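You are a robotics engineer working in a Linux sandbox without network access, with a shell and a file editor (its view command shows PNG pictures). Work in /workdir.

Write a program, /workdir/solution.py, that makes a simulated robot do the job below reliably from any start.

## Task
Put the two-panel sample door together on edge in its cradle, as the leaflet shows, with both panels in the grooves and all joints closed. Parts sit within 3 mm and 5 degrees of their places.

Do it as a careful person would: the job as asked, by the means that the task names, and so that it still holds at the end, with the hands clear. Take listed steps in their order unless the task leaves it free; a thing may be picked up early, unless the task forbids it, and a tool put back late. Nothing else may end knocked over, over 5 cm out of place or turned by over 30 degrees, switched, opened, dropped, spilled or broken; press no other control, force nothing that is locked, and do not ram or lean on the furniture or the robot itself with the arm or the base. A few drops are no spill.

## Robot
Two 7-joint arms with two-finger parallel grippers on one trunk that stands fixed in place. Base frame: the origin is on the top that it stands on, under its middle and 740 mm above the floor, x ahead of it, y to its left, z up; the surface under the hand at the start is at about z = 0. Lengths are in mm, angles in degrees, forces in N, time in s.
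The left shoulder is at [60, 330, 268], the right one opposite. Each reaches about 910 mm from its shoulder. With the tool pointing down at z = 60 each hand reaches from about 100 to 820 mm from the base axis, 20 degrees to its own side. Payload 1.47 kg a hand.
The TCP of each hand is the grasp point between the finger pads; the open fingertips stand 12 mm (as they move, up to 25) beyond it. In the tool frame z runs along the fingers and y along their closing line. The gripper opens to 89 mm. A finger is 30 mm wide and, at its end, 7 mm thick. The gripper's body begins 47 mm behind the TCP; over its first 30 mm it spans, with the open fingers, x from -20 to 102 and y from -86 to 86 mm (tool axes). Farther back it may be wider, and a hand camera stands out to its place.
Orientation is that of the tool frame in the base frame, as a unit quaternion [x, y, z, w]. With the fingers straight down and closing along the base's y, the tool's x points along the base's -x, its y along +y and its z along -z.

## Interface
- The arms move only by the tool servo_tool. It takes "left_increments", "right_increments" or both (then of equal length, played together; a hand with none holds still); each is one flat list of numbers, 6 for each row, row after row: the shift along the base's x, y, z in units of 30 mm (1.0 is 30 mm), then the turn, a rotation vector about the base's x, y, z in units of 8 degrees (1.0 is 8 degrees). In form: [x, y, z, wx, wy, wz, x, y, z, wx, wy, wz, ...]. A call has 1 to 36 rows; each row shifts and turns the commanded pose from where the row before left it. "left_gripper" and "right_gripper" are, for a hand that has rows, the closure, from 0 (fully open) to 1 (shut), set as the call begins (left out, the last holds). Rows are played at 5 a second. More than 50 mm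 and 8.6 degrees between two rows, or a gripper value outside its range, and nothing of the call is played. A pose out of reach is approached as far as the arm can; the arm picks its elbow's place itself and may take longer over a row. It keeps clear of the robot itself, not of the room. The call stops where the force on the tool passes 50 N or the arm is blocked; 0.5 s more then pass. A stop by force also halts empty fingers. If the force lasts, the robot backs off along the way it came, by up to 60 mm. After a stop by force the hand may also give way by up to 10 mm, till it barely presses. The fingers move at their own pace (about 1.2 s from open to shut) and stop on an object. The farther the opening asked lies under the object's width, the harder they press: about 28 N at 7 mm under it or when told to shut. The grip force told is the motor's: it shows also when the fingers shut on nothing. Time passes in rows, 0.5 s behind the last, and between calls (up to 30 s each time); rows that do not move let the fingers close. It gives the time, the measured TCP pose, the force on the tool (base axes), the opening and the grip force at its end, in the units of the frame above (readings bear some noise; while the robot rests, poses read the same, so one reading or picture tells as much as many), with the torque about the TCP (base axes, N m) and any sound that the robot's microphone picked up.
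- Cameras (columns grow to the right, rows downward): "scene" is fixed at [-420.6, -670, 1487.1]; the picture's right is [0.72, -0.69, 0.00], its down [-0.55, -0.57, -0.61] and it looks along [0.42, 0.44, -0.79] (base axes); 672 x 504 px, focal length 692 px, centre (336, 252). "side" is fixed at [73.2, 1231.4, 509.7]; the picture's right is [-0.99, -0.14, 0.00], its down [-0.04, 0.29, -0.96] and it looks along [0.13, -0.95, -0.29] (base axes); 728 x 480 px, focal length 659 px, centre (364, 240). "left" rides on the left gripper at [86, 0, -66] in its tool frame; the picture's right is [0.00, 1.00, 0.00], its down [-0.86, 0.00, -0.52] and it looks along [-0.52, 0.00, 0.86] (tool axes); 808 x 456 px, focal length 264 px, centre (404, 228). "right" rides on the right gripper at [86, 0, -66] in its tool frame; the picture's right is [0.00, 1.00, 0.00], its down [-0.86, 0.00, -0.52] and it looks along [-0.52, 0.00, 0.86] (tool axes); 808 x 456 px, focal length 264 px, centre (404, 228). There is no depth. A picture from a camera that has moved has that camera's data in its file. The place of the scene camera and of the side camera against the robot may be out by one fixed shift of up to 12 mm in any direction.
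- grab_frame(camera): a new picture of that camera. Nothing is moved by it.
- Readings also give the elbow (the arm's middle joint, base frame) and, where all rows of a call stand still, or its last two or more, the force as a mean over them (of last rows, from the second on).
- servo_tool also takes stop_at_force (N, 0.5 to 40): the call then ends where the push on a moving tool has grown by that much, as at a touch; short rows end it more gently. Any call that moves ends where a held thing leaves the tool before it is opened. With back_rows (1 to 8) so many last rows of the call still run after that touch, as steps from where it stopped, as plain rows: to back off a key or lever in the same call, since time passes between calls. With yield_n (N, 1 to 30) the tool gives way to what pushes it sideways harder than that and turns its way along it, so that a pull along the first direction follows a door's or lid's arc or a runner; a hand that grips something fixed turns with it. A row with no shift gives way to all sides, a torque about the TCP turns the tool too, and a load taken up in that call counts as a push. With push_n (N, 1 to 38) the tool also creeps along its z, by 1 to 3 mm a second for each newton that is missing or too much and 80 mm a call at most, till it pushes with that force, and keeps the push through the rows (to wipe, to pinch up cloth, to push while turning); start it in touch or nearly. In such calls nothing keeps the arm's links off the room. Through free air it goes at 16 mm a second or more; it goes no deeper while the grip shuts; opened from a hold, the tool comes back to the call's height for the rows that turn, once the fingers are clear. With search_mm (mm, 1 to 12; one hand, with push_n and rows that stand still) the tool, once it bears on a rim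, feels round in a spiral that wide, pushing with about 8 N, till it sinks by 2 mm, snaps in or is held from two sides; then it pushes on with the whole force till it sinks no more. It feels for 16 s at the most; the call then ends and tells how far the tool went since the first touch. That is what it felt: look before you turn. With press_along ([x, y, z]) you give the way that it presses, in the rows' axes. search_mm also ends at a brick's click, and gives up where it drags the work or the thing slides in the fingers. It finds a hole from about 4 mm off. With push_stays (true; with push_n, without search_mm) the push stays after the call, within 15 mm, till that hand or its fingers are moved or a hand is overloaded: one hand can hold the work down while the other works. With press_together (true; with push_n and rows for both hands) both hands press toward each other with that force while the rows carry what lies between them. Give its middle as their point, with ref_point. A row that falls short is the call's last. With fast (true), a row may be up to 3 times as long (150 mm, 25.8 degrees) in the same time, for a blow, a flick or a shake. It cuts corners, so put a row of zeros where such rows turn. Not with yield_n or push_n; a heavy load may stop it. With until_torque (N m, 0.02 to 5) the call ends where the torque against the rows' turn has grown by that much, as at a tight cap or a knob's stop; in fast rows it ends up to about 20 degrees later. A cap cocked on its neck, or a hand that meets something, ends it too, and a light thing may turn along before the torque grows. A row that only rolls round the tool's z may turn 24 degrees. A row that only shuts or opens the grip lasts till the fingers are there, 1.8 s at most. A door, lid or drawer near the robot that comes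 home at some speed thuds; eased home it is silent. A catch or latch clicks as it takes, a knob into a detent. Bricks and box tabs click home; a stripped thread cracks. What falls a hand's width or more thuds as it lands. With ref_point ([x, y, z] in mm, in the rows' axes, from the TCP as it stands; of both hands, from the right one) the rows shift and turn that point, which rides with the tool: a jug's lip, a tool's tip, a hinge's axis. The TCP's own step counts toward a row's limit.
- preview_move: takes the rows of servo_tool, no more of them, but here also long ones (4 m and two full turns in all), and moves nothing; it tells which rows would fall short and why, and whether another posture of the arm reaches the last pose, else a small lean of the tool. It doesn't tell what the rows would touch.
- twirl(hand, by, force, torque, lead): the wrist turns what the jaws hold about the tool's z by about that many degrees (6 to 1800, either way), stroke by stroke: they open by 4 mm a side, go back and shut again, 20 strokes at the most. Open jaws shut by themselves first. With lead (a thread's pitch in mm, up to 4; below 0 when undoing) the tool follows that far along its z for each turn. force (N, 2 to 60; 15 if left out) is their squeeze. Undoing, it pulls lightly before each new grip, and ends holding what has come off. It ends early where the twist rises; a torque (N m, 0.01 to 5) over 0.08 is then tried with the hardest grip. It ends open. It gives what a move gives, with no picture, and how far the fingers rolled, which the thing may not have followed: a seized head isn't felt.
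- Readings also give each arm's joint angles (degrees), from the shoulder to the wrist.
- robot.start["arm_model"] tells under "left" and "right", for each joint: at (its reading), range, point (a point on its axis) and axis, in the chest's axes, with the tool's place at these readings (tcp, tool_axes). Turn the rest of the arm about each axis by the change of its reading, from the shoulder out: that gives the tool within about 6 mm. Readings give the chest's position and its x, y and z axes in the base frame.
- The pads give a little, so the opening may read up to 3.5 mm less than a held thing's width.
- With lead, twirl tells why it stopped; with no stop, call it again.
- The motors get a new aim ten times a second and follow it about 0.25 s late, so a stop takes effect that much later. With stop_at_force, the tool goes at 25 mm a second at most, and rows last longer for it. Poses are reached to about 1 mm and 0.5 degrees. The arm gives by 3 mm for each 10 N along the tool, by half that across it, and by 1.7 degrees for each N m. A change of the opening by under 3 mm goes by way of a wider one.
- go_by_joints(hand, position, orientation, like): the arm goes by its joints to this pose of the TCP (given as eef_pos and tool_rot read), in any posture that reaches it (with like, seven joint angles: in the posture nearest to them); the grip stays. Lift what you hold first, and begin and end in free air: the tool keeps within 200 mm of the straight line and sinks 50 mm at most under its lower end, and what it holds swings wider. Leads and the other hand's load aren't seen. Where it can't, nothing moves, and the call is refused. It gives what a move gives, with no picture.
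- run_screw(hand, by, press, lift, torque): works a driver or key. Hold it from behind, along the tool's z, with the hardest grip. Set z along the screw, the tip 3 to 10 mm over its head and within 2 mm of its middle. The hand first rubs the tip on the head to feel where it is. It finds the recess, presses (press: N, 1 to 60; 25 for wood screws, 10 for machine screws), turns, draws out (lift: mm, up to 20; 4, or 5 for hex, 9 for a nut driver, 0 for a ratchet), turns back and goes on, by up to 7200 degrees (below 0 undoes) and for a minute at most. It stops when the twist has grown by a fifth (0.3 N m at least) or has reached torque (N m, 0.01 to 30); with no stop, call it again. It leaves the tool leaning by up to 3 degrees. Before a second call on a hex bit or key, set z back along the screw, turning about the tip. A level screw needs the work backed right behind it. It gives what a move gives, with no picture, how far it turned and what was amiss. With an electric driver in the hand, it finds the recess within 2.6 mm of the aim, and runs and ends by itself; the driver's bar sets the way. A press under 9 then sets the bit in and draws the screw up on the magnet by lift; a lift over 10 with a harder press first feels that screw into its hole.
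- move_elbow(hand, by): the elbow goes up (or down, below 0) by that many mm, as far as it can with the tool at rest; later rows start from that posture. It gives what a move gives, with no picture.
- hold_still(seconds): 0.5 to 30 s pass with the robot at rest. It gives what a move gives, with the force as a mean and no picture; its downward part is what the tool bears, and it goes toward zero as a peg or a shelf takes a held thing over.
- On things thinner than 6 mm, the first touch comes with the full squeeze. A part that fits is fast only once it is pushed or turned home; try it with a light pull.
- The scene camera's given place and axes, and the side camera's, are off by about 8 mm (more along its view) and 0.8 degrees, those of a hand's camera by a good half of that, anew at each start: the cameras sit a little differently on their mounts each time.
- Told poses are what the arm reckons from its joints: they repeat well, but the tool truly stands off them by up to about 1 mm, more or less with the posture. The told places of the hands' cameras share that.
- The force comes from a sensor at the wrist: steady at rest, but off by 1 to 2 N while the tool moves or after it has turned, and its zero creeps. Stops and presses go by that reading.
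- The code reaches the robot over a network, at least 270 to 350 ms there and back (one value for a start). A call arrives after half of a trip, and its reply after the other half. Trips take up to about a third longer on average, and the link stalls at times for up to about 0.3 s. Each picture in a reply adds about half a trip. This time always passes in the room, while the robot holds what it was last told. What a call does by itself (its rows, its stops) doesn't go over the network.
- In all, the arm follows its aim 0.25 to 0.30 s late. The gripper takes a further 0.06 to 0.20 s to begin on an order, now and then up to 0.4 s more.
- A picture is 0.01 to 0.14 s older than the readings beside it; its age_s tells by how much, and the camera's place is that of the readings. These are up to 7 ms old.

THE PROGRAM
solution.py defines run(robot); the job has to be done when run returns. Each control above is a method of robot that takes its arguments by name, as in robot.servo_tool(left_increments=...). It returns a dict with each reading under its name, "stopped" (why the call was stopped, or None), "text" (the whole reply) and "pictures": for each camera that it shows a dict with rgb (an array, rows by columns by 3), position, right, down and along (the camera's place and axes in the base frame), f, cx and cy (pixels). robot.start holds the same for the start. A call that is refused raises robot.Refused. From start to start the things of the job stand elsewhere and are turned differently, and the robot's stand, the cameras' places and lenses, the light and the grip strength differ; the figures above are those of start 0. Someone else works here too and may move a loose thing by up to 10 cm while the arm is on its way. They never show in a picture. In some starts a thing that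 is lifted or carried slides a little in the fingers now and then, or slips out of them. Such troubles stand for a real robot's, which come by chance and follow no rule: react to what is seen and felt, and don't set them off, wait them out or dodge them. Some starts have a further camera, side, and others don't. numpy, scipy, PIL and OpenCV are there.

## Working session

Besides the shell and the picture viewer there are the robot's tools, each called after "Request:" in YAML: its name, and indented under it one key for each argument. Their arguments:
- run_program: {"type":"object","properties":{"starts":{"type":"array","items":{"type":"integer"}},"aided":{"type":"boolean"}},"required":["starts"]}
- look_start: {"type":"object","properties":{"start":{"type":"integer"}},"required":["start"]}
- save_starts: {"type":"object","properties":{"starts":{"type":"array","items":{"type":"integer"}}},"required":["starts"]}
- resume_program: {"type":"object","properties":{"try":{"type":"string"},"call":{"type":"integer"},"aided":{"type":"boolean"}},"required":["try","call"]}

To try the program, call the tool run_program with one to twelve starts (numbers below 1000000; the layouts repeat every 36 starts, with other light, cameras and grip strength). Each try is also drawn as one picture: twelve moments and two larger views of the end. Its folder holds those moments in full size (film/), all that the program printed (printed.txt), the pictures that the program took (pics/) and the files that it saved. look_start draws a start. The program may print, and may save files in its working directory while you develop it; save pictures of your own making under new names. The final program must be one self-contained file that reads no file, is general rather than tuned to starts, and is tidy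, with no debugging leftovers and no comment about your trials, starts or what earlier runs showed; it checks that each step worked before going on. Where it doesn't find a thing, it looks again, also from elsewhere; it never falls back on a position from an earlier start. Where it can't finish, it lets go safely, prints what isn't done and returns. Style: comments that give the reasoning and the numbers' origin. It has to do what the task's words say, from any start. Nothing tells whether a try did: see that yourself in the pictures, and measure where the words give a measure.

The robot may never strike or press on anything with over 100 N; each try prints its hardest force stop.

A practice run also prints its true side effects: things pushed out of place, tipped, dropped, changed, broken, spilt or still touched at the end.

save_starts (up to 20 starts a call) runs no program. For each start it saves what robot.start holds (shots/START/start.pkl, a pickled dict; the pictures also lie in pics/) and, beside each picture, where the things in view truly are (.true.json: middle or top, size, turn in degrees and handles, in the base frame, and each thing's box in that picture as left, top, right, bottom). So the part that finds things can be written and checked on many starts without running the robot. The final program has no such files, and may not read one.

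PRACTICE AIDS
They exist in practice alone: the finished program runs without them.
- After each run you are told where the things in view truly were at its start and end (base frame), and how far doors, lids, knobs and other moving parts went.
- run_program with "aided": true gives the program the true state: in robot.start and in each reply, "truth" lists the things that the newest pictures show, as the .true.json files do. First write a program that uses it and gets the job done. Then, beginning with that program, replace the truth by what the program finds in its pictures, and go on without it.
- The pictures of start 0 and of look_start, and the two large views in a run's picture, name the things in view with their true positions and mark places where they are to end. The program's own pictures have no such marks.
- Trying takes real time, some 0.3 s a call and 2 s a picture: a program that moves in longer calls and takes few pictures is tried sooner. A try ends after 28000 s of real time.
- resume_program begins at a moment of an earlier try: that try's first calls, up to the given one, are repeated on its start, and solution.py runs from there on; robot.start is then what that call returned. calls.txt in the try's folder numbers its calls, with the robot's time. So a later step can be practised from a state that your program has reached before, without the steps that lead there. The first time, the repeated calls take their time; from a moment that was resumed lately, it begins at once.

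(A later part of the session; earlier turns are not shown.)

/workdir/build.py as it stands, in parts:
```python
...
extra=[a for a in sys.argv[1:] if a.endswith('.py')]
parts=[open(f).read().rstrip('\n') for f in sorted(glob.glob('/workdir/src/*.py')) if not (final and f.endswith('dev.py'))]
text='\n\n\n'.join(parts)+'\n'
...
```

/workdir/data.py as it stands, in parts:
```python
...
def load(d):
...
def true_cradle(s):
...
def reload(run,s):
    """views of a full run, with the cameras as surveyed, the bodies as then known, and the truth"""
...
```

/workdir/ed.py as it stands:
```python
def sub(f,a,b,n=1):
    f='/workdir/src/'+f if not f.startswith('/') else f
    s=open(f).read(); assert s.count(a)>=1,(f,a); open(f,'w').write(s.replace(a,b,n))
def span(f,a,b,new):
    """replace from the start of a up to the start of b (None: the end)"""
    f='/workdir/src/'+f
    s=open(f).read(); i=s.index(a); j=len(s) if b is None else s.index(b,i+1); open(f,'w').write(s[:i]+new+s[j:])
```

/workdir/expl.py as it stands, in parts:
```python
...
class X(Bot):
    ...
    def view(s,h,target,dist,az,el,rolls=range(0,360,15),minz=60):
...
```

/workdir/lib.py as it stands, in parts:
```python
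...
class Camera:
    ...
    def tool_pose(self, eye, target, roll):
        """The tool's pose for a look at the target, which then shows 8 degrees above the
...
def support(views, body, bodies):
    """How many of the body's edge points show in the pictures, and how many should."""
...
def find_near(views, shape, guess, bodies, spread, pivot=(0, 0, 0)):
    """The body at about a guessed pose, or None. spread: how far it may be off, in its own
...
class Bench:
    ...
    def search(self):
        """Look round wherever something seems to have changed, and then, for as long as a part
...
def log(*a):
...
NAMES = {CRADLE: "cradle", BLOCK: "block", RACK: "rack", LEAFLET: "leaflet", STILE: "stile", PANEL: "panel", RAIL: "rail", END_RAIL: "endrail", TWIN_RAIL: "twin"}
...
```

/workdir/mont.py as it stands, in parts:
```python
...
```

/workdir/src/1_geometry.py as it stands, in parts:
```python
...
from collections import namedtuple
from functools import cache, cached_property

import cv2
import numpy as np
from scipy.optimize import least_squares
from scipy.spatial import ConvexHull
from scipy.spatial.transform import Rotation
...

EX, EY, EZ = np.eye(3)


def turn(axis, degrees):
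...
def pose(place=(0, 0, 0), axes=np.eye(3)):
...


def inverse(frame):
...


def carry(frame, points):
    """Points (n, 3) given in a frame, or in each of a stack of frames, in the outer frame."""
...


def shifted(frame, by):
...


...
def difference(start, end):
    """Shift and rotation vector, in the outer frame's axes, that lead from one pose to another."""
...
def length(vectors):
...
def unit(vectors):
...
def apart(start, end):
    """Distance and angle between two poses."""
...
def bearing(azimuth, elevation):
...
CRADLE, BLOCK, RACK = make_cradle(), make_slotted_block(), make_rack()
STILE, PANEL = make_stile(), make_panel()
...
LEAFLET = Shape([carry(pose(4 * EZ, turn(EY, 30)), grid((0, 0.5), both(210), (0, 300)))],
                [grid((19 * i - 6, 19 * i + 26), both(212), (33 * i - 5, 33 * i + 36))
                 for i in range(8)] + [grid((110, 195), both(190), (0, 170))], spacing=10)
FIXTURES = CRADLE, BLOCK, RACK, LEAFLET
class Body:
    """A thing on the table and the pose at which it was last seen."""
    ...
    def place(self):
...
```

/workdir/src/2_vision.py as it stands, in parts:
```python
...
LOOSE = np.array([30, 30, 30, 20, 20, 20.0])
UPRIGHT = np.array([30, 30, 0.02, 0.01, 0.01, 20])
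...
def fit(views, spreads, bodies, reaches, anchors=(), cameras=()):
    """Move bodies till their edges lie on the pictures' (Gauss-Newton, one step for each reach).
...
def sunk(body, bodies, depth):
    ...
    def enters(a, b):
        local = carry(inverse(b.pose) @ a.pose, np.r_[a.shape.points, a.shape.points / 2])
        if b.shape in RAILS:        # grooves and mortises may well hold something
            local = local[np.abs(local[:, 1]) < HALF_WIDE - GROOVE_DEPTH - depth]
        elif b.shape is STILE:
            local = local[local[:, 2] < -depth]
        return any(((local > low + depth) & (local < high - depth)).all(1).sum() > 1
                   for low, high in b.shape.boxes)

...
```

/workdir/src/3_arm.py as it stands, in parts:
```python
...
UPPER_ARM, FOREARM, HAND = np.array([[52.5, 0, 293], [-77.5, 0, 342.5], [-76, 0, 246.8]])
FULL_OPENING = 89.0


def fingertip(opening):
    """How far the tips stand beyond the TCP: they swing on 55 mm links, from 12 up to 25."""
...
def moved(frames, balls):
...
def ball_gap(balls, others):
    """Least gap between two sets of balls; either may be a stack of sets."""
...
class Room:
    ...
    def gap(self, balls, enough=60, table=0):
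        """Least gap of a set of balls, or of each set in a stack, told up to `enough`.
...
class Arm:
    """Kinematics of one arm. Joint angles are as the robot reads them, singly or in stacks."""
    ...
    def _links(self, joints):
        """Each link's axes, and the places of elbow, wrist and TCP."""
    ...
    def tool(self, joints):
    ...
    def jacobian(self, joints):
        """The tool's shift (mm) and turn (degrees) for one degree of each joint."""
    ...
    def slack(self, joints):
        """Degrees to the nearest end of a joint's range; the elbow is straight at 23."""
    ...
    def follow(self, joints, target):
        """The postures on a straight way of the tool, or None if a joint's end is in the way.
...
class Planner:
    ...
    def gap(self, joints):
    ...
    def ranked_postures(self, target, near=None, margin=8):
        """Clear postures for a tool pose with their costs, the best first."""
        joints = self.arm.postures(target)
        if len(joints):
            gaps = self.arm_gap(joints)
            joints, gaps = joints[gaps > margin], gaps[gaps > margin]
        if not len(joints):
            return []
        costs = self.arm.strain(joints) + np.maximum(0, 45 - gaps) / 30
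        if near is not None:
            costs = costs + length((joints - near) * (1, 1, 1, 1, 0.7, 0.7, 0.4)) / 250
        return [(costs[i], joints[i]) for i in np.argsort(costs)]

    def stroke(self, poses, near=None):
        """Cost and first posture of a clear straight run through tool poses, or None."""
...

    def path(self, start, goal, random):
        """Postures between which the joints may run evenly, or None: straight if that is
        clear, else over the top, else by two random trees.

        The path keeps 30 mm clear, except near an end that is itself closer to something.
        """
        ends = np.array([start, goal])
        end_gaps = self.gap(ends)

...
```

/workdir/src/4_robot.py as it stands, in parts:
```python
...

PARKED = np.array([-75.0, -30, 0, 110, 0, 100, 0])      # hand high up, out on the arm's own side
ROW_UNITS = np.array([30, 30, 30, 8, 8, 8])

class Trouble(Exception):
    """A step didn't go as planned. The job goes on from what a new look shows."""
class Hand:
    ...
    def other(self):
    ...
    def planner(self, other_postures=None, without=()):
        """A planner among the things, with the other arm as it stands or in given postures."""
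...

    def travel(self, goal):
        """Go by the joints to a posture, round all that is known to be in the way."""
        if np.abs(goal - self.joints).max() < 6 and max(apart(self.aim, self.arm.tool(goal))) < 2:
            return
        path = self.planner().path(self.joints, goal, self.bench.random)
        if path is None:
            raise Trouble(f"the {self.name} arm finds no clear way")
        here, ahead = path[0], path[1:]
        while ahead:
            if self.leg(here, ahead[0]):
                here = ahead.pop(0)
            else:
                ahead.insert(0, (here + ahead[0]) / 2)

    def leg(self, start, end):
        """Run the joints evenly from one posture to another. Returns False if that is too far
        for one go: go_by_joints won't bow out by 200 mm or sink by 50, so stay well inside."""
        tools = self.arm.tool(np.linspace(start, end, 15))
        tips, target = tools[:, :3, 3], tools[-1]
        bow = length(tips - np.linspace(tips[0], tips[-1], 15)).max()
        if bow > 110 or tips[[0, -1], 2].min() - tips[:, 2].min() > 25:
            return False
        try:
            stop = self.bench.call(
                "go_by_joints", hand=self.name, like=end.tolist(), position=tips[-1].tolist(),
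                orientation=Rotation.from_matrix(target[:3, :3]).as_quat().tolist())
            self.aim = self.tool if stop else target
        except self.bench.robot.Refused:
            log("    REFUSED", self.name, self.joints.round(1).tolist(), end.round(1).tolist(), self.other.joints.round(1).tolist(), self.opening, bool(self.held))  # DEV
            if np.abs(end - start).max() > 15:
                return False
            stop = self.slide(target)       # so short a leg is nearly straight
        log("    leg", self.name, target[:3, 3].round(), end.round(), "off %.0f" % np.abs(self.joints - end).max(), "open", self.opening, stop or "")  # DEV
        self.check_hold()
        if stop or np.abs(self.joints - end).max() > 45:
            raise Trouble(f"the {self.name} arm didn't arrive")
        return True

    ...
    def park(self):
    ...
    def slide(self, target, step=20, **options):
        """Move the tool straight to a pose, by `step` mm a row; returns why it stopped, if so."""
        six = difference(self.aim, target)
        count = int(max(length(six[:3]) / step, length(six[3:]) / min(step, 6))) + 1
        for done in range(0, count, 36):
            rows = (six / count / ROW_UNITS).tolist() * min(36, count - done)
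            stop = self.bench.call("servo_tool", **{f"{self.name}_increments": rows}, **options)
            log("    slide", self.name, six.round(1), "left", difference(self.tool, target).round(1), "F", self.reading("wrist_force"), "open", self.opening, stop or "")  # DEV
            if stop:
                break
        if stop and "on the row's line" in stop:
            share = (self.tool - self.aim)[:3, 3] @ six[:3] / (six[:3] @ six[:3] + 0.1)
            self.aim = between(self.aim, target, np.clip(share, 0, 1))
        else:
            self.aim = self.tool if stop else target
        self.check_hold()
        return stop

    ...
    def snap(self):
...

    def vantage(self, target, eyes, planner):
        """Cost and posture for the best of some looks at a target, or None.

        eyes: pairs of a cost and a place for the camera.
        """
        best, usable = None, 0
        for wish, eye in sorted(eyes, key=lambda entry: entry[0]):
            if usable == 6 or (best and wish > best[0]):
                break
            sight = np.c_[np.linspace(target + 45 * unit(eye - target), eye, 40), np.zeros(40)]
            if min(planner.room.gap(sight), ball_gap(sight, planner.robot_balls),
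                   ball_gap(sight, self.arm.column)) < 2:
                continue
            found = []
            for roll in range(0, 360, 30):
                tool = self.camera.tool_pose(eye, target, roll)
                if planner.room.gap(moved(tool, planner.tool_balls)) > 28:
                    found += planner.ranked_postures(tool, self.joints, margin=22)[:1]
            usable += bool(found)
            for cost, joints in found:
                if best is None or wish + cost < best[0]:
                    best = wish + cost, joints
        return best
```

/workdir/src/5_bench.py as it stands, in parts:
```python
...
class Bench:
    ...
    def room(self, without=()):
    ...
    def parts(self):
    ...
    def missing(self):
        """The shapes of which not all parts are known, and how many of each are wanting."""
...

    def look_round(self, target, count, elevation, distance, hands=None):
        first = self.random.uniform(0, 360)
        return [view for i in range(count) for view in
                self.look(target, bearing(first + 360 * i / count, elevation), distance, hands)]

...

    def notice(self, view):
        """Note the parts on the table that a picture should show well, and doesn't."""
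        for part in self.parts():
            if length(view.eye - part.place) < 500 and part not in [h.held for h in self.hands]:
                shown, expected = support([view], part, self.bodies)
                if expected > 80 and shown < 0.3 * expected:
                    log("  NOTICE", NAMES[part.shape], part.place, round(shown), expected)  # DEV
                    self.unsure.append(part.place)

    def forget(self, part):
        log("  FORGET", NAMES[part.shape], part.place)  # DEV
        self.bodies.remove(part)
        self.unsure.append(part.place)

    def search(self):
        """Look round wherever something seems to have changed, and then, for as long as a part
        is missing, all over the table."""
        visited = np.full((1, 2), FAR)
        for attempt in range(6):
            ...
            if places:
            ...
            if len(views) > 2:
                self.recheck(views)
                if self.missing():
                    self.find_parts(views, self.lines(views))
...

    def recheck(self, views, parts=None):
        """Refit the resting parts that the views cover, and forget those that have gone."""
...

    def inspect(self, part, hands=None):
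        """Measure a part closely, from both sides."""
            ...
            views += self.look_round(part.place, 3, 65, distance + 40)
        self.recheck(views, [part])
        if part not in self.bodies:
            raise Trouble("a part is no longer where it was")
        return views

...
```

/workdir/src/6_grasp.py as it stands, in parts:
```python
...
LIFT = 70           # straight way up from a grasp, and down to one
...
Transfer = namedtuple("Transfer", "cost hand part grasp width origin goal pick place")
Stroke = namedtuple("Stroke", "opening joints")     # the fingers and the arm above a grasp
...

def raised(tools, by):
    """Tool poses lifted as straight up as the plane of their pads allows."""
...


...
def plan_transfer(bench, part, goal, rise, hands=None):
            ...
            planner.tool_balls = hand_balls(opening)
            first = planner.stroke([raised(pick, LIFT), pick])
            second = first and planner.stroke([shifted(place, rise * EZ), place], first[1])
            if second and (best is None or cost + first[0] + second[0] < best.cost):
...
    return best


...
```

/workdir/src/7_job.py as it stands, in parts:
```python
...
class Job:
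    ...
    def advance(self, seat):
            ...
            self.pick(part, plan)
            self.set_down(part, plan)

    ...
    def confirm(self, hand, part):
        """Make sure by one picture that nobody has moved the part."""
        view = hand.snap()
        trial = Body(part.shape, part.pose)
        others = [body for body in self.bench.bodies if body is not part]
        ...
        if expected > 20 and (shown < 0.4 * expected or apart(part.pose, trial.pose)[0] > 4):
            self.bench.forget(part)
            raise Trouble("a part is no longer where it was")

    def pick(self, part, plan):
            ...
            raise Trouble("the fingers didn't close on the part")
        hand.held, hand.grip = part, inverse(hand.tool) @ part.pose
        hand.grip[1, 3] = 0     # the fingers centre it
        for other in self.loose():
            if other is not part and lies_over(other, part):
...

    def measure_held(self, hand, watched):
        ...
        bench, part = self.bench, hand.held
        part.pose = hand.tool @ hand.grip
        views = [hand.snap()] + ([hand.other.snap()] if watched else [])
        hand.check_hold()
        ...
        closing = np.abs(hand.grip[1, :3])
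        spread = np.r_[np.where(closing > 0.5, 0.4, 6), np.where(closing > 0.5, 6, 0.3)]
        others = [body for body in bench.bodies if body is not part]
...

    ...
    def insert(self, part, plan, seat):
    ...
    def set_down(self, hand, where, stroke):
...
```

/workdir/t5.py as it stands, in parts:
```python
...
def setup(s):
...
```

```bash
cd /workdir && grep -h -A1 REFUSED runs/012*/log.txt | cut -c1-210 | head -30; cat meas/t5.txt | cut -c1-3,28-220
```

```text
[c103 p27 t230 u39] REFUSED left [44.9, -41.0, -58.6, 129.4, 112.6, -19.8, -48.1] [78.0, -26.5, -52.6, 149.8, 74.8, 6.6, -70.5] [-77.1, -30.1, 1.3, 110.1, 0.7, 100.0, -0.7] 18.80 True
[c103 p27 t230 u39] REFUSED left [44.9, -41.0, -58.6, 129.4, 112.6, -19.8, -48.1] [61.1, -33.2, -55.9, 139.1, 95.9, -6.0, -61.6] [-77.1, -30.1, 1.3, 110.1, 0.7, 100.0, -0.7] 18.80 True
[c104 p27 t232 u39] leg left [545. 485. 308.] [ 53. -37. -58. 134. 106. -12. -57.] off 4 open 18.80
--
[c110 p27 t248 u44] REFUSED left [75.6, -20.1, -39.4, 141.4, 42.5, 30.0, -52.0] [61.1, -37.5, -39.5, 150.8, 96.9, -4.6, -72.0] [-77.0, -30.1, 1.3, 110.1, 0.7, 100.0, -0.8] 18.80 True
[c111 p27 t250 u44] leg left [482. 94. 293.] [ 69. -29. -40. 146. 69. 12. -62.] off 1 open 18.80
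--
[c153 p36 t345 u57] REFUSED left [-139.2, 66.0, 117.5, 149.2, 135.7, -54.7, -64.2] [-125.3, 43.6, 123.6, 150.0, 82.1, 3.5, -44.3] [-77.0, -30.1, 1.2, 110.1, 0.7, 100.0, -0.7] 18.80 True
[c154 p36 t348 u57] leg left [435. 478. 201.] [-133. 54. 120. 149. 110. -25. -55.] off 0 open 18.80
[c154 p36 t348 u57] REFUSED left [-132.6, 53.5, 120.5, 149.3, 110.0, -25.1, -55.4] [-125.3, 43.6, 123.6, 150.0, 82.1, 3.5, -44.3] [-77.0, -30.1, 1.2, 110.1, 0.6, 100.0, -0.7] 18.80 True
[c155 p36 t349 u57] leg left [495. 428. 239.] [-129. 49. 122. 150. 96. -11. -50.] off 5 open 18.80
--
[c161 p36 t366 u61] REFUSED left [-109.8, 50.7, 142.5, 132.5, 63.5, -0.1, -47.5] [-126.3, 47.3, 126.8, 142.6, 106.2, -26.5, -64.2] [-76.9, -30.1, 1.2, 110.1, 0.6, 100.0, -0.7] 18.80 True
[c162 p36 t368 u61] leg left [557. 350. 423.] [-119. 48. 135. 137. 86. -12. -57.] off 5 open 18.80
--
[c204 p45 t463 u74] REFUSED left [-134.6, 36.8, 110.1, 126.3, 101.6, -29.5, -65.4] [-127.6, 33.5, 128.2, 126.7, 60.9, 3.0, -60.1] [-76.9, -30.1, 1.1, 110.1, 0.6, 99.9, -0.7] 18.80 True
[c205 p45 t465 u74] leg left [553. 610. 388.] [-132. 34. 119. 126. 83. -12. -64.] off 1 open 18.80
--
[c211 p45 t483 u78] REFUSED left [-115.9, 42.6, 114.6, 140.0, 67.1, 19.9, -54.8] [-129.4, 40.8, 123.2, 138.0, 105.1, -24.0, -60.7] [-76.8, -30.1, 1.1, 110.1, 0.6, 100.0, -0.7] 18.80 True
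[c212 p45 t485 u78] leg left [565. 430. 308.] [-123. 40. 119. 139. 87. -1. -59.] off 4 open 18.80
--
[c259 p54 t588 u91] REFUSED left [-125.6, 42.3, 126.3, 141.2, 97.0, -21.1, -56.9] [-115.7, 29.4, 142.3, 126.3, 58.5, 20.4, -46.8] [-76.7, -30.1, 1.1, 110.1, 0.6, 99.9, -0.6] 18.80 True
[c259 p54 t588 u91] REFUSED left [-125.6, 42.3, 126.3, 141.2, 97.0, -21.1, -56.9] [-121.5, 35.1, 134.6, 133.5, 79.2, 0.7, -53.1] [-76.7, -30.1, 1.1, 110.1, 0.6, 99.9, -0.6] 18.80 True
[c260 p54 t590 u91] leg left [567. 393. 357.] [-124. 38. 131. 137. 90. -9. -56.] off 2 open 18.80
--
[c265 p54 t605 u94] REFUSED left [-108.3, 30.5, 126.2, 143.7, 56.3, 18.0, -40.3] [-113.2, 54.9, 114.2, 120.8, 95.3, -11.3, -48.6] [-76.7, -30.1, 1.0, 110.1, 0.6, 99.9, -0.7] 18.80 True
[c266 p54 t607 u94] leg left [602. 330. 400.] [-113. 41. 122. 132. 78. 5. -46.] off 3 open 18.80
--
[c161 p41 t343 u54] REFUSED left [45.9, 35.7, -82.8, 106.3, 0.9, 86.3, 100.9] [46.4, 15.0, -68.2, 111.6, -4.6, 104.1, -25.8] [-72.2, -30.1, -1.6, 110.1, -0.8, 99.8, 1.1] 44.90 True
[c162 p41 t345 u54] leg left [372. 525. 231.] [ 46. 26. -75. 109. -2. 95. 38.] off 1 open 44.90
 0 ] | r1.1 14/15@6 | clear l3.2 44/45@-5 | l3.9 29/60@0 | l1.5 0/0@-58 | l1.3 15/15@6 | r1.0 0/0@-19 | l0.7 0/0@0 19s
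 1 ] | l2.6 15/15@6 | l3.8 45/45@-5 | l4.5 45/45@-5 | l4.6 45/45@-5 | l1.3 15/15@6 | r1.0 0/0@-19 | l0.9 0/0@0 16s
 2 ] | r1.2 14/15@6 | FAIL[520. 118.   9.] | FAIL[484.  39.  20.] | l3.2 44/45@6 | l1.5 15/15@6 | r1.1 0/0@-19 | l0.6 0/0@0 168s
 3 ] | l0.6 0/0@0 | l3.5 29/60@0 | l5.1 44/45@-5 | l4.9 44/45@-5 | l1.4 15/15@6 | r1.1 0/0@-19 | l0.6 0/0@0 15s
 4 ] | r0.7 14/15@-6 | l4.0 44/45@5 | VIA r4.7 30/60@0 | r5.5 30/60@0 | r1.9 15/15@-6 | r1.1 0/0@19 | l1.9 30/30@-3 20s
 5 ] | r0.7 0/0@0 | l4.1 44/45@5 | r4.3 45/45@5 | r4.7 45/45@5 | l2.5 29/30@2 | r1.1 0/0@-19 | l0.4 0/0@0 15s
 6 ] | r0.8 15/15@-6 | r3.8 44/45@5 | r8.7 59/30@-9 | r2.7 36/45@16 | r1.5 15/15@-6 | r1.3 0/0@19 | r2.9 45/45@-81 80s
 7 ] | clear r0.8 0/0@0 | l4.6 45/45@5 | l4.4 30/60@32 | l3.4 29/60@0 | l1.3 15/15@6 | r1.0 0/0@-19 | l0.5 0/0@0 21s
 8 ] | r1.0 14/15@6 | l3.7 44/45@-5 | l4.3 29/60@0 | l4.7 59/30@-9 | l1.6 15/15@6 | l1.4 15/15@6 | l1.2 14/15@-6 19s
 9 ] | r1.0 15/15@6 | VIA l4.1 45/45@5 | l4.1 29/60@0 | l10.3 30/60@0 | l1.3 15/15@6 | r1.0 0/0@-19 | l0.4 0/0@0 28s
10 ] | l2.1 15/15@-9 | l3.9 59/30@9 | l4.4 45/45@-60 | l3.5 60/30@-9 | l1.4 15/15@-16 | l1.6 0/0@-19 | l2.3 14/15@6 26s
11 ] | r0.9 15/15@6 | l4.8 44/45@-5 | r10.0 44/45@-5 | l3.9 30/60@0 | l2.4 29/30@2 | r1.1 0/0@-19 | l1.0 0/0@16 21s
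12 ] | l1.0 14/15@-6 | l4.3 44/45@49 | l4.0 45/45@49 | l4.9 45/45@-5 | l1.3 15/15@-16 | l1.5 0/0@19 | l2.2 30/30@76 20s
13 ] | r1.4 14/15@-6 | l3.5 44/45@-5 | l5.7 44/45@-5 | l3.3 30/60@0 | l1.3 15/15@6 | r1.0 0/0@-19 | l0.6 0/0@0 25s
14 ] | r0.9 0/0@0 | r3.6 30/60@0 | VIA r5.3 45/45@16 | FAIL[266.  11.  16.] | r1.5 15/15@-6 | r1.2 0/0@19 | r3.3 44/45@81 95s
15 ] | l1.7 2/0@0 | l3.7 44/45@-5 | l4.9 29/60@55 | l6.1 45/45@5 | l1.4 15/15@-16 | l1.6 0/0@-19 | r2.1 44/45@1 22s
16 ] | l0.6 0/0@0 | r3.6 44/45@-5 | r4.1 60/30@9 | l3.4 29/60@0 | l2.4 29/30@2 | r1.1 0/0@-19 | l1.3 14/15@-6 20s
17 ] | r1.7 15/15@6 | l3.3 45/45@-6 | r4.7 29/60@22 | l4.5 29/60@0 | r2.9 15/15@-6 | r2.3 15/15@6 | l1.1 15/15@-25 15s
18 ] | r0.8 15/15@-6 | l3.6 29/60@0 | l5.2 45/45@5 | VIA l10.7 45/45@-5 | l1.4 15/15@6 | r1.1 0/0@-19 | l0.9 15/15@-6 18s
19 ] | l3.5 44/45@-1 | l3.9 45/45@-5 | l3.4 44/45@-5 | l1.3 15/15@6 | r0.9 0/0@0 | l0.5 0/0@0 12s
20 ] | l2.3 30/30@-3 | l5.1 45/45@16 | l6.4 29/60@0 | l3.4 30/60@0 | l1.8 0/0@-9 | l1.2 0/0@-19 | r1.7 14/15@6 13s
21 ] | l2.4 30/30@3 | l3.2 44/45@-5 | l3.6 29/60@55 | l2.1 29/45@-50 | l1.8 0/0@-9 | l1.2 0/0@-19 | r1.5 15/15@6 20s
22 ] | r0.3 0/0@0 | l3.9 44/45@-5 | FAIL[421. 166.   9.] | l3.7 47/45@-50 | l2.4 29/30@2 | r1.1 0/0@-19 | l0.8 0/0@0 42s
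23 ] | VIA r0.6 0/0@0 | l4.1 44/45@-5 | r9.5 44/45@-5 | l3.6 29/60@0 | l2.5 29/30@2 | r1.1 0/0@-19 | l0.6 0/0@0 99s
24 ] | l2.3 44/45@1 | l3.4 30/60@0 | l3.3 44/45@5 | l4.2 29/60@0 | l1.8 0/0@-9 | l1.2 0/0@-19 | r1.6 15/15@6 24s
25 ] | l1.0 15/15@6 | FAIL[542. 636.   9.] | FAIL[453. 692.  22.] | l6.6 29/60@0 | l1.3 15/15@-16 | l1.5 15/15@6 | l3.0 44/45@81 131s
26 ] | r1.9 0/0@0 | l3.8 45/45@5 | r10.7 60/30@-64 | l5.6 45/45@5 | r2.5 0/0@-9 | r1.7 15/15@-6 | r5.7 45/45@81 21s
27 ] | r0.7 14/15@6 | l3.1 47/45@-5 | l6.3 30/60@32 | r3.9 30/60@0 | l2.4 29/30@2 | r1.1 0/0@-19 | l0.4 0/0@0 19s
28 ] | l2.4 15/15@6 | l3.8 44/45@16 | l8.3 31/60@44 | l1.9 24/45@16 | l1.3 15/15@-16 | l2.1 0/0@19 | l3.0 29/30@76 22s
29 ] | VIA l0.5 0/0@0 | r2.8 27/60@11 | VIA l6.9 60/30@20 | l3.5 30/60@0 | r2.5 0/0@-9 | r1.7 15/15@-6 | l1.2 14/15@-22 42s
30 ] | clear r0.6 0/0@0 | l3.7 29/60@0 | r3.7 30/60@11 | l4.4 44/45@16 | l2.4 29/30@2 | r1.1 0/0@-19 | l0.6 0/0@0 20s
31 ] | r0.8 14/15@-6 | l3.9 45/45@27 | VIA r7.8 59/30@-9 | r3.9 44/45@-5 | r1.5 15/15@-6 | r1.3 0/0@19 | l2.5 29/30@-76 26s
32 ] | l2.4 0/0@0 | l6.8 44/45@5 | VIA l3.9 60/30@9 | l3.7 44/45@-5 | l1.4 15/15@-16 | l1.6 0/0@-19 | l2.0 14/15@6 22s
33 ] | l1.8 0/0@0 | l3.3 30/60@0 | l5.9 45/45@-16 | l3.7 43/60@-22 | l1.4 15/15@-16 | l1.6 0/0@-19 | l2.3 14/15@-6 19s
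34 ] | r1.0 0/0@-32 | l4.0 44/45@5 | clear l8.3 45/45@5 | l3.2 29/60@0 | l2.4 29/30@2 | r1.1 0/0@-19 | l0.7 0/0@0 21s
35 ] | r0.8 15/15@6 | l3.7 30/60@0 | l4.4 59/30@-9 | l4.7 44/45@60 | l1.4 15/15@6 | r1.1 0/0@-19 | l0.5 0/0@0 16s
```

```bash
cd /workdir && cat > t7.py <<'E'
from data import *
st=pickle.load(open('shots/0/start.pkl','rb'))
arms={h:Arm(st['arm_model'][h],st['chest position']) for h in ('left','right')}
print(arms['left'].limits.T)
rows=[]
for f in glob.glob('runs/0%s_start*/log.txt'%(sys.argv[1] if len(sys.argv)>1 else '1[02]')):
    last={}
    for l in open(f):
        m=re.search(r'leg (\w+) \[(.*?)\] \[(.*?)\] off (\d+)',l)
        if m and 'stopped' not in l:
            q=np.array(m[3].split(),float); rows.append((m[1],q,int(m[4]),last.get(m[1],q))); last[m[1]]=q
print(len(rows),np.bincount([min(r[2],20) for r in rows]))
def feat(h,q):
    a=arms['left']; _,e,w,t=a._links(q); sv=np.linalg.svd(a.jacobian(q)/np.array([5,5,5,1,1,1])[:,None],compute_uv=False)[-1]
    return e.round(),round(length((w-a.shoulder)[:2])),round(sv,2)
for h,q,o,p in sorted(rows,key=lambda r:-r[2])[:22]: print(h,p,q,o,*feat(h,q))
print()
seen=set()
for h,q,o,p in sorted(rows,key=lambda r:feat(r[0],r[1])[1]):
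    if tuple(q) not in seen and len(seen)<16: seen.add(tuple(q)); print(h,q,o,*feat(h,q))
E
python3 t7.py | sed 's/\.  */ /g; s/  */ /g'
```

```text
[[-175 -116 -175 -3 -175 -95 -175.]
 [ 175 118 175 181 175 178 175.]]
1049 [172 285 200 184 84 44 24 15 13 0 3 7 2 1 2 0 0 0 1 0 12]
right [ 33 -12 25 113 2 54 -4.] [ 69 -103 13 154 30 87 -69.] 172 [-58 603 252.] 99 0.5
left [ 19 4 18 89 12 100 3.] [ 77 -55 -1 116 -15 82 -43.] 169 [ 13 535 479.] 53 0.45
left [118 -17 35 128 -10 81 -75.] [111 -51 25 125 -23 59 -60.] 141 [110 523 490.] 184 0.43
right [ 129 -15 9 154 -20 91 -140.] [ 139 -52 28 115 -33 124 -116.] 131 [196 481 485.] 191 0.52
left [107 -44 -18 127 7 70 -85.] [ 132 -75 -3 103 10 70 -113.] 113 [242 528 395.] 178 0.39
left [ -0 43 161 117 -14 57 -63.] [ -6 78 165 119 -0 102 -50.] 100 [336 345 379.] 151 0.51
right [ -9 -73 10 140 -75 -23 -7.] [-23 -88 -4 125 -41 15 -13.] 93 [-209 220 331.] 149 0.35
right [106 -57 42 152 -3 78 -95.] [117 -87 -5 121 -5 71 -47.] 64 [195 586 336.] 166 0.45
right [ 18 50 156 103 -21 156 -20.] [ -6 52 128 94 11 122 -16.] 58 [274 311 474.] 338 0.4
left [ 35 -20 28 118 1 72 -101.] [ 72 -50 9 97 -3 66 -114.] 48 [ -7 509 496.] 63 0.36
right [ 6 -58 23 155 -110 -60 -1.] [ -9 -73 10 140 -75 -23 -7.] 30 [-201 280 403.] 61 0.1
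right [ 50 -20 -14 110 9 96 -144.] [ 93 3 -30 92 -15 79 96.] 24 [ 83 268 558.] 413 0.32
left [-99 -7 -14 157 24 81 136.] [-107 -3 9 150 47 46 96.] 18 [ 57 367 564.] 289 0.41
right [36 26 39 62 14 83 41.] [-20 -2 19 86 7 92 21.] 14 [103 328 563.] 376 0.32
right [ -31 -18 11 111 20 107 -140.] [18 4 -1 82 -1 97 44.] 14 [129 308 557.] 409 0.32
left [ 19 7 5 131 -1 42 87.] [ 46 -2 3 139 0 43 139.] 13 [ 87 298 563.] 333 0.43
right [ 58 -3 -10 92 6 103 -132.] [ 65 -4 -5 103 -4 60 0.] 12 [ 77 303 564.] 382 0.38
right [ 8 -13 9 140 -8 56 3.] [ 0 -3 24 56 -3 73 0.] 12 [ 92 309 563.] 267 0.16
left [ -3 -17 -3 109 -12 83 24.] [-46 3 10 88 -14 89 52.] 11 [113 372 558.] 411 0.34
left [ -3 -17 -3 109 -12 83 24.] [-44 3 8 89 -14 88 52.] 11 [113 372 558.] 413 0.34
left [ -3 -17 -3 109 -12 83 24.] [-42 3 6 88 -14 88 52.] 11 [114 371 558.] 411 0.34
right [ 47 17 6 86 -20 73 -8.] [ 48 3 -4 99 -5 75 -136.] 11 [108 282 558.] 419 0.37

left [ 77 -55 -1 116 -15 82 -43.] 169 [ 13 535 479.] 53 0.45
right [ -9 -73 10 140 -75 -23 -7.] 30 [-201 280 403.] 61 0.1
left [ 72 -50 9 97 -3 66 -114.] 48 [ -7 509 496.] 63 0.36
right [ 17 -62 7 131 -107 -35 66.] 2 [-166 392 452.] 72 0.2
left [117 -63 -2 139 -27 83 -81.] 3 [169 541 448.] 77 0.52
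right [-72 -59 2 132 17 132 144.] 1 [ -8 116 464.] 82 0.65
right [-11 -51 -10 113 25 97 -46.] 2 [-134 302 493.] 97 0.46
right [ 69 -103 13 154 30 87 -69.] 172 [-58 603 252.] 99 0.5
right [-36 -62 5 147 20 109 148.] 1 [-127 189 452.] 103 0.57
left [ 121 -62 7 147 -6 108 -140.] 0 [175 534 452.] 106 0.57
right [-14 -51 5 124 -71 10 44.] 1 [-128 279 493.] 114 0.19
right [ 39 -62 10 152 -139 -20 -22.] 3 [-128 471 451.] 117 0.27
left [ 46 -53 -3 132 -1 89 -108.] 1 [-79 478 486.] 120 0.52
right [-77 -40 -13 95 -50 21 47.] 0 [ 15 187 526.] 121 0.3
left [ 22 -55 7 137 -18 95 84.] 1 [-137 403 479.] 124 0.54
left [ 21 -55 7 137 -18 95 84.] 1 [-139 399 479.] 124 0.54
```

```bash
cd /workdir && python3 - <<'E'
from ed import *
sub('1_geometry.py','from scipy.spatial import','from scipy.sparse.csgraph import dijkstra\nfrom scipy.spatial import')
span('3_arm.py','''    def path(self, start, goal, random):''',None,'''    def waypoints(self, ends, random):
        """Clear, everyday postures about and above the way between two, and their gaps."""
        joints = ends[0] + (ends[1] - ends[0]) * random.uniform(-0.2, 1.2, (900, 1)).clip(0, 1)
        easing = (PARKED - joints) * random.random((900, 1)) * (0, 1, 1, 1, 1, 1, 0)
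        easing[:, 0] = -easing[:, 2]        # joints 1 and 3 together give the arm's bearing
        joints += easing + random.normal(size=joints.shape) * random.uniform(3, 30, (900, 1))
        # Near a singularity, or with the tool upturned, go_by_joints may take another posture.
        tame = ((self.arm.slack(joints) > 10) & (np.abs(joints[:, 1]) < 50)
                & (np.abs(joints[:, 5]) > 25) & (self.arm.tool(joints)[:, 2, 2] < -0.4))
        rises = [self.arm.follow(end, shifted(self.arm.tool(end), by * EZ))
                 for end in ends for by in (40, 90, 160)]
        joints = np.array([rise[-1] for rise in rises if rise is not None] + [*joints[tame], *ends])
        gaps = self.gap(joints)
        return joints[gaps > 32][:300], gaps[gaps > 32][:300]

    def path(self, start, goal, random):
        """Postures between which the joints may run evenly, or None.

        The cheapest route over random waypoints is tried, and a leg that isn't clear is struck
        out. The path keeps 30 mm clear, except near an end that is itself closer to something.
        """
        ends = np.array([start, goal])
        end_gaps = self.gap(ends)

        def clear(a, b):
            way = np.linspace(a, b, int(np.abs(b - a).max() / 2.5) + 2)
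            for some in (way[3::6], way):
                off = np.abs(some[:, None] - ends).max(-1)
                wanted = np.minimum(30, (end_gaps - 2 + 0.4 * off).min(-1))
                if len(some) and (self.gap(some) < wanted).any():
                    return False
            return True

        if clear(start, goal):
            return [start, goal]
        nodes, gaps = map(np.concatenate, zip((ends, end_gaps), self.waypoints(ends, random)))
        spots = np.c_[nodes * JOINT_WEIGHTS, self.arm.tool(nodes)[:, :3, 3] / 5]
        costs = length(spots[:, None] - spots) ** 1.5 * (150 - gaps[:, None] - gaps) + 1
        is_clear = cache(lambda i, j: clear(nodes[i], nodes[j]))
        for _ in range(120):
            onward, route = dijkstra(costs, indices=1, return_predecessors=True)[1], [0]
            while onward[route[-1]] >= 0:
                route.append(onward[route[-1]])
            blocked = [(i, j) for i, j in zip(route, route[1:]) if not is_clear(i, j)]
            if not blocked:
                break
            for i, j in blocked:
                costs[i, j] = costs[j, i] = np.inf
        if blocked or route[-1] != 1:
            return None
        short = [0]
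        while short[-1] != 1:
            short.append(next(j for j in route[::-1] if is_clear(short[-1], j)))
        return list(nodes[short])
''')
sub('3_arm.py','''FULL_OPENING = 89.0
''','''FULL_OPENING = 89.0
PARKED = np.array([-75.0, -30, 0, 110, 0, 100, 0])      # hand high up, out on the arm's own side
JOINT_WEIGHTS = np.array([1, 1, 1, 1, 0.7, 0.7, 0.4])   # what a degree of each joint costs
''')
sub('3_arm.py','(joints - near) * (1, 1, 1, 1, 0.7, 0.7, 0.4))','(joints - near) * JOINT_WEIGHTS)')
sub('4_robot.py','''PARKED = np.array([-75.0, -30, 0, 110, 0, 100, 0])      # hand high up, out on the arm's own side
''','')
sub('2_vision.py','''        local = carry(inverse(b.pose) @ a.pose, np.r_[a.shape.points, a.shape.points / 2])
''','''        inner = a.shape.points / (1 if a.shape in FIXTURES else 2)
        local = carry(inverse(b.pose) @ a.pose, np.r_[a.shape.points, inner])
''')
E
python3 build.py lib; cat > t8.py <<'E'
from data import *
# calibration quality: refit the cameras on ALL views of a run, against fixtures; show change and fixtures' places
for s in (1,3,5,8,11,12):
    cams,V=reload('012',s); B=V[20].bodies; e0={h:c.error.copy() for h,c in cams.items()}
    print(s,'cradle',difference(pose(true_cradle(s)),B[0].pose),'parts z',np.round([b.place[2] for b in B[4:]],1))
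    fx=[b for b in B if b.shape in (CRADLE,BLOCK,RACK)]
    vs=[v for v in V[:30]]
    fit(vs,{b:(UPRIGHT if b.shape in FIXTURES else LOOSE) for b in B if b.shape not in (LEAFLET,PANEL)},B,(3,2,2,1.5,1.5,1.5),cameras=list(cams.values()))
    print('   refit',difference(pose(true_cradle(s)),B[0].pose),'parts z',np.round([b.place[2] for b in B[4:]],1))
    for h in cams: print('   ',h,e0[h],cams[h].error-e0[h],'tweak rms',np.sqrt(np.mean([v.tweak**2 for v in vs if v.hand==h],0)))
E
python3 t8.py
```

```text
1 cradle [-0.67 -0.88 -0.02 -0.01  0.   -0.06] parts z [78.4 78.8 22.3 22.6 10.1  9.   9.4]
   refit [-0.49 -0.67 -0.01 -0.01  0.   -0.05] parts z [78.4 78.8 22.4 22.7  9.3  9.2  9.5]
    left [ 1.08 -1.52  4.17  0.25  0.01 -0.36] [-0.21 -0.36 -0.24 -0.02 -0.01  0.01] tweak rms [0.36 0.31 0.34 0.03 0.05 0.05]
    right [-1.02  1.34 -1.12 -0.45  0.29 -0.31] [ 0.01 -0.06 -0.28 -0.01  0.02 -0.02] tweak rms [0.39 0.27 0.18 0.06 0.04 0.02]
3 cradle [ 0.19  0.54 -0.07  0.01 -0.    0.01] parts z [78.5 78.3 22.6 22.   9.8  9.4 10. ]
   refit [ 0.2   0.35 -0.05  0.02 -0.    0.02] parts z [78.5 78.3 22.6 22.1  9.2  9.3  9.9]
    left [-1.83  4.46  7.21 -0.15 -0.07 -0.24] [ 0.04  0.02 -0.36  0.02  0.02 -0.01] tweak rms [0.19 0.3  0.19 0.04 0.04 0.04]
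    right [-1.06 -1.22  0.84  0.19 -0.45  0.49] [ 0.13 -0.19 -0.35 -0.05 -0.02 -0.01] tweak rms [0.27 0.16 0.26 0.05 0.03 0.03]
5 cradle [-0.64  0.57 -0.02  0.02  0.    0.  ] parts z [78.2 77.8 22.3 22.3  9.2  9.7  9.2]
   refit [-0.55  0.37 -0.01  0.02  0.    0.  ] parts z [78.2 77.8 22.4 22.4  9.2  9.7  9.1]
    left [-1.93 -2.4  -5.07  0.24 -0.12 -0.35] [-0.15 -0.13 -0.11  0.   -0.01 -0.01] tweak rms [0.29 0.26 0.25 0.06 0.05 0.04]
    right [ 2.31  0.43  3.5  -0.26  0.21 -0.26] [ 0.07  0.04 -0.28 -0.01 -0.01  0.01] tweak rms [0.22 0.22 0.32 0.05 0.05 0.05]
8 cradle [ 0.19  0.12  0.04 -0.    0.    0.06] parts z [78.5 78.3 22.4 22.4  9.2  9.2  9.4]
   refit [ 0.2   0.09  0.05 -0.01  0.01  0.03] parts z [78.5 78.3 22.4 22.5  9.4  9.3  9.4]
    left [-0.7   0.28  8.67 -0.12 -0.14 -0.65] [ 0.02  0.05 -0.04 -0.   -0.02  0.  ] tweak rms [0.23 0.22 0.15 0.05 0.04 0.03]
    right [-3.86  3.17 -3.15 -0.25 -0.61  0.23] [ 0.02  0.07 -0.15 -0.01 -0.    0.03] tweak rms [0.18 0.22 0.25 0.03 0.02 0.02]
11 cradle [-0.75 -0.14 -0.02 -0.01  0.    0.  ] parts z [78.3 78.3 22.4 22.6  9.   8.7  8.5]
   refit [-0.56 -0.09 -0.01 -0.02  0.    0.05] parts z [78.3 78.3 22.5 22.6  9.2  9.1  9. ]
    left [-1.02  3.91  8.63 -0.46  0.08  0.44] [-0.11  0.12 -0.36  0.02  0.02 -0.05] tweak rms [0.3  0.25 0.29 0.04 0.04 0.03]
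    right [-1.31  5.91  1.51  0.22  0.37  0.28] [-0.01 -0.06 -0.23 -0.   -0.01 -0.06] tweak rms [0.39 0.31 0.23 0.08 0.07 0.05]
12 cradle [0.26 0.39 0.05 0.   0.   0.08] parts z [78.8 78.8 22.1 22.2 10.   9.5  9.7]
   refit [-0.03  0.39  0.06  0.   -0.    0.09] parts z [78.8 78.8 22.3 22.3  9.3  9.5  9.6]
    left [ 5.09  1.26  3.8   0.7   0.02 -0.68] [-0.02 -0.15 -0.33  0.01  0.01  0.01] tweak rms [0.21 0.24 0.17 0.03 0.04 0.02]
    right [-4.38 -1.25 -0.54 -0.24  0.13 -0.24] [ 0.01 -0.23 -0.4  -0.03 -0.   -0.01] tweak rms [0.18 0.29 0.28 0.07 0.04 0.03]
```

```bash
cd /workdir && python3 - <<'E'
from ed import *
span('4_robot.py','''    def travel(self, goal):''','''    def leg(self''','''    def reach(self, goal):
        """Go by the joints to a posture, round all that is known to be in the way. Returns
        whether there was such a way."""
        for _ in range(3):
            if np.abs(goal - self.joints).max() < 25 and max(apart(self.aim, self.arm.tool(goal))) < 2:
                return True
            path = self.planner().path(self.joints, goal, self.bench.random)
            if path is None:
                log("    NO PATH", self.name, self.joints.round(1).tolist(), goal.round(1).tolist(), self.other.joints.round(1).tolist())  # DEV
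                return False
            here = path.pop(0)
            while path and np.abs(here - self.joints).max() < 25:       # else plan anew
                if self.leg(here, path[0]):
                    here = path.pop(0)
                else:
                    path.insert(0, (here + path[0]) / 2)
        return False

    def travel(self, goal):
        if not self.reach(goal):
            raise Trouble(f"the {self.name} arm finds no clear way")

''')
sub('4_robot.py','''        if stop or np.abs(self.joints - end).max() > 45:
            raise Trouble(f"the {self.name} arm didn't arrive")''','''        if stop:
            raise Trouble(f"the {self.name} arm was stopped on its way")''')
span('4_robot.py','''    def vantage(self''',None,'''    def vantages(self, target, eyes, planner):
        """Costs and postures for the best few of some looks at a target, the best first.

        eyes: pairs of a cost and a place for the camera.
        """
        best = []
        for wish, eye in sorted(eyes, key=first):
            if len(best) == 8:
                break
            sight = np.c_[np.linspace(target + 45 * unit(eye - target), eye, 40), np.zeros(40)]
            if min(planner.room.gap(sight), ball_gap(sight, planner.robot_balls),
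                   ball_gap(sight, self.arm.column)) < 2:
                continue
            found = []
            for roll in range(0, 360, 30):
                tool = self.camera.tool_pose(eye, target, roll)
                if planner.room.gap(moved(tool, planner.tool_balls)) > 28:
                    found += planner.ranked_postures(tool, self.joints, margin=22)[:1]
            best += [(wish + cost, joints) for cost, joints in sorted(found, key=first)[:1]]
        return sorted(best, key=first)
''')
sub('1_geometry.py','''EX, EY, EZ = np.eye(3)
''','''EX, EY, EZ = np.eye(3)
first = itemgetter(0)
''')
sub('1_geometry.py','''from functools import cache, cached_property
''','''from functools import cache, cached_property
from operator import itemgetter
''')
span('5_bench.py','''        found = []
        for hand in hands or self.hands:
            vantage''','''    def look_round''','''        found = []
        for hand in hands or self.hands:
            must_park = np.abs(hand.other.joints - PARKED).max() > 25
            found += [(cost + 0.5 * must_park, hand, joints)
                      for cost, joints in hand.vantages(target, eyes, hand.planner([PARKED]))]
        for _, hand, joints in sorted(found, key=first)[:4]:
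            hand.other.park()
            if hand.reach(joints):
                return [hand.snap()]
        log("  no look at", target, direction)  # DEV
        return []

''')
sub('5_bench.py','''        first = self.random.uniform(0, 360)''','''        azimuth = self.random.uniform(0, 360)''')
sub('5_bench.py','bearing(first + 360','bearing(azimuth + 360')
sub('6_grasp.py','''            first = planner.stroke([raised(pick, LIFT), pick])
            second = first and planner.stroke([shifted(place, rise * EZ), place], first[1])
            if second and (best is None or cost + first[0] + second[0] < best.cost):
                best = Transfer(cost + first[0] + second[0], hand, part, grasp, width, part.pose,
                                end, Stroke(opening, first[1]), Stroke(release, second[1]))''','''            take = planner.stroke([raised(pick, LIFT), pick])
            give = take and planner.stroke([shifted(place, rise * EZ), place], take[1])
            if give and (best is None or cost + take[0] + give[0] < best.cost):
                best = Transfer(cost + take[0] + give[0], hand, part, grasp, width, part.pose,
                                end, Stroke(opening, take[1]), Stroke(release, give[1]))''')
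import glob
for f in glob.glob('src/*.py'):
    s=open(f).read(); open(f,'w').write(s.replace('key=lambda entry: entry[0])','key=first)'))
span('5_bench.py','''    def notice(self, view):''','''    def forget(''','''    def has_gone(self, views, part):
        """Whether pictures that should show a part, to within a few mm, fail to do so."""
        trial = Body(part.shape, part.pose)
        others = [body for body in self.bodies if body is not part]
        views = [view for view in views if length(view.eye - part.place) < 600]
        fit(views, {trial: np.array([3, 3, 3, 1, 1, 1]) / 10}, others, (6, 4, 3, 2))
        shown, expected = support(views, trial, others)
        if expected > 50 and shown < 0.5 * expected: log("  doubt", NAMES[part.shape], part.place, len(views), round(shown), expected, difference(part.pose, trial.pose))  # DEV
        return expected > 50 and (shown < 0.35 * expected or apart(part.pose, trial.pose)[0] > 4)

    def notice(self, view):
        """Note where a part on the table seems to have gone."""
        self.unsure += [part.place for part in self.parts()
                        if all(hand.held is not part for hand in self.hands)
                        and self.has_gone([view], part)]

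''')
sub('5_bench.py','''                self.recheck(views)
                if self.missing():''','''                for part in self.parts():
                    if self.has_gone(views, part):
                        self.forget(part)
                if self.missing():''')
span('5_bench.py','''    def recheck(''','''    def inspect(''','')
sub('5_bench.py','''        self.recheck(views, [part])
        if part not in self.bodies:
            raise Trouble("a part is no longer where it was")
''','''        others = [body for body in self.bodies if body is not part]
        seen = find_near(views, part.shape, part.pose, others, (2, 2, 2, 1, 1, 1))
        log("  recheck", NAMES[part.shape], len(views), part.place, seen and (difference(part.pose, seen.pose), round(seen.share, 2)))  # DEV
        if seen is None:
            self.forget(part)
            raise Trouble("a part is no longer where it was")
        part.pose = seen.pose
''')
span('7_job.py','''        view = hand.snap()
        trial''','''            self.bench.forget(part)''','''        if self.bench.has_gone([hand.snap()], part):
''')
sub('7_job.py','''            self.set_down(part, plan)''','''            self.set_down(plan.hand, plan.goal, plan.place)''')
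sub('7_job.py','''        hand.held, hand.grip = part, inverse(hand.tool) @ part.pose
        hand.grip[1, 3] = 0     # the fingers centre it
''','''        hand.held, hand.grip = part, squared(inverse(hand.tool) @ part.pose)
''')
sub('7_job.py','''        part.pose = hand.tool @ hand.grip
        views''','''        part.pose = hand.tool @ squared(hand.grip)
        views''')
sub('7_job.py','''np.where(closing > 0.5, 0.4, 6), np.where(closing > 0.5, 6, 0.3)]''','''np.where(closing > 0.5, 0.1, 6), np.where(closing > 0.5, 6, 0.01)]''')
sub('6_grasp.py','''def raised(''','''def squared(grip):
    """A part's pose in the tool frame, once the pads have centred it and laid it flat."""
    axes = grip[:3, :3]
    normal = axes[:, np.abs(axes[1]).argmax()]
    return pose(grip[:3, 3] * (1, 0, 1),
                Rotation.align_vectors(np.sign(normal[1]) * EY, normal)[0].as_matrix() @ axes)


def raised(''')
E
python3 build.py; cat > t9.py <<'E'
# path planner on the legs of real runs
from data import *
from t5 import setup
rng=np.random.default_rng(0)
for s in (3,8):
    job=setup(s); b=job.bench
    cams,V=reload('012',s); n=0
    for v,w in zip(V[18:],V[19:]):
        b.state=dict(v.state); h=b.hands[v.hand=='right']; b.state[h.other.name+'_joint angles']=PARKED
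        goal=np.array(w.state[h.name+'_joint angles']) if w.hand==v.hand else PARKED
        t=time.time(); p=h.planner().path(h.joints,goal,rng); t=time.time()-t
        if p is None or len(p)>2:
            n+=1
            if n<9: print(s,h.name,'%.1fs'%t,None if p is None else ' '.join(str(h.arm.tool(q)[:3,3].round().astype(int)) for q in p))
            elif p is None: print('none')
E
python3 t9.py
```

```text
3 right 0.3s [243 258 103] [ 421 -347  409] [ 137 -619  437]
3 left 0.1s [243 257 102] [205 450 114] [155 426  80]
3 left 0.2s [155 426  80] [272 173 159] [171  93 114]
3 right 0.2s [193 139 112] [ 357 -498  376] [ 137 -619  437]
3 left 0.2s [537 139 153] [242 616 425] [137 619 437]
3 right 0.2s [411 159 154] [ 368 -443  434] [ 137 -619  437]
3 left 0.6s [473 149  37] [389 106 272] [561 200 312]
3 right 0.2s [411 159 153] [ 419 -375  507] [ 137 -619  437]
8 left 0.1s [428 194 103] [405 347 137] [405 347  97]
8 left 0.1s [405 347  97] [405 347 137] [394 451 132] [401 476  98]
8 right 0.2s [135 174 108] [250 167 170] [293  80 209] [ 92 152 119]
8 right 0.1s [ 92 152 119] [222 115 142] [270 217 152]
8 right 0.1s [270 217 152] [298 144 158] [151 175 139]
8 right 0.2s [151 175 139] [196 103 118] [245  66 138] [288 104 144] [207 237 107]
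8 right 1.4s None
8 right 1.3s None
none
```

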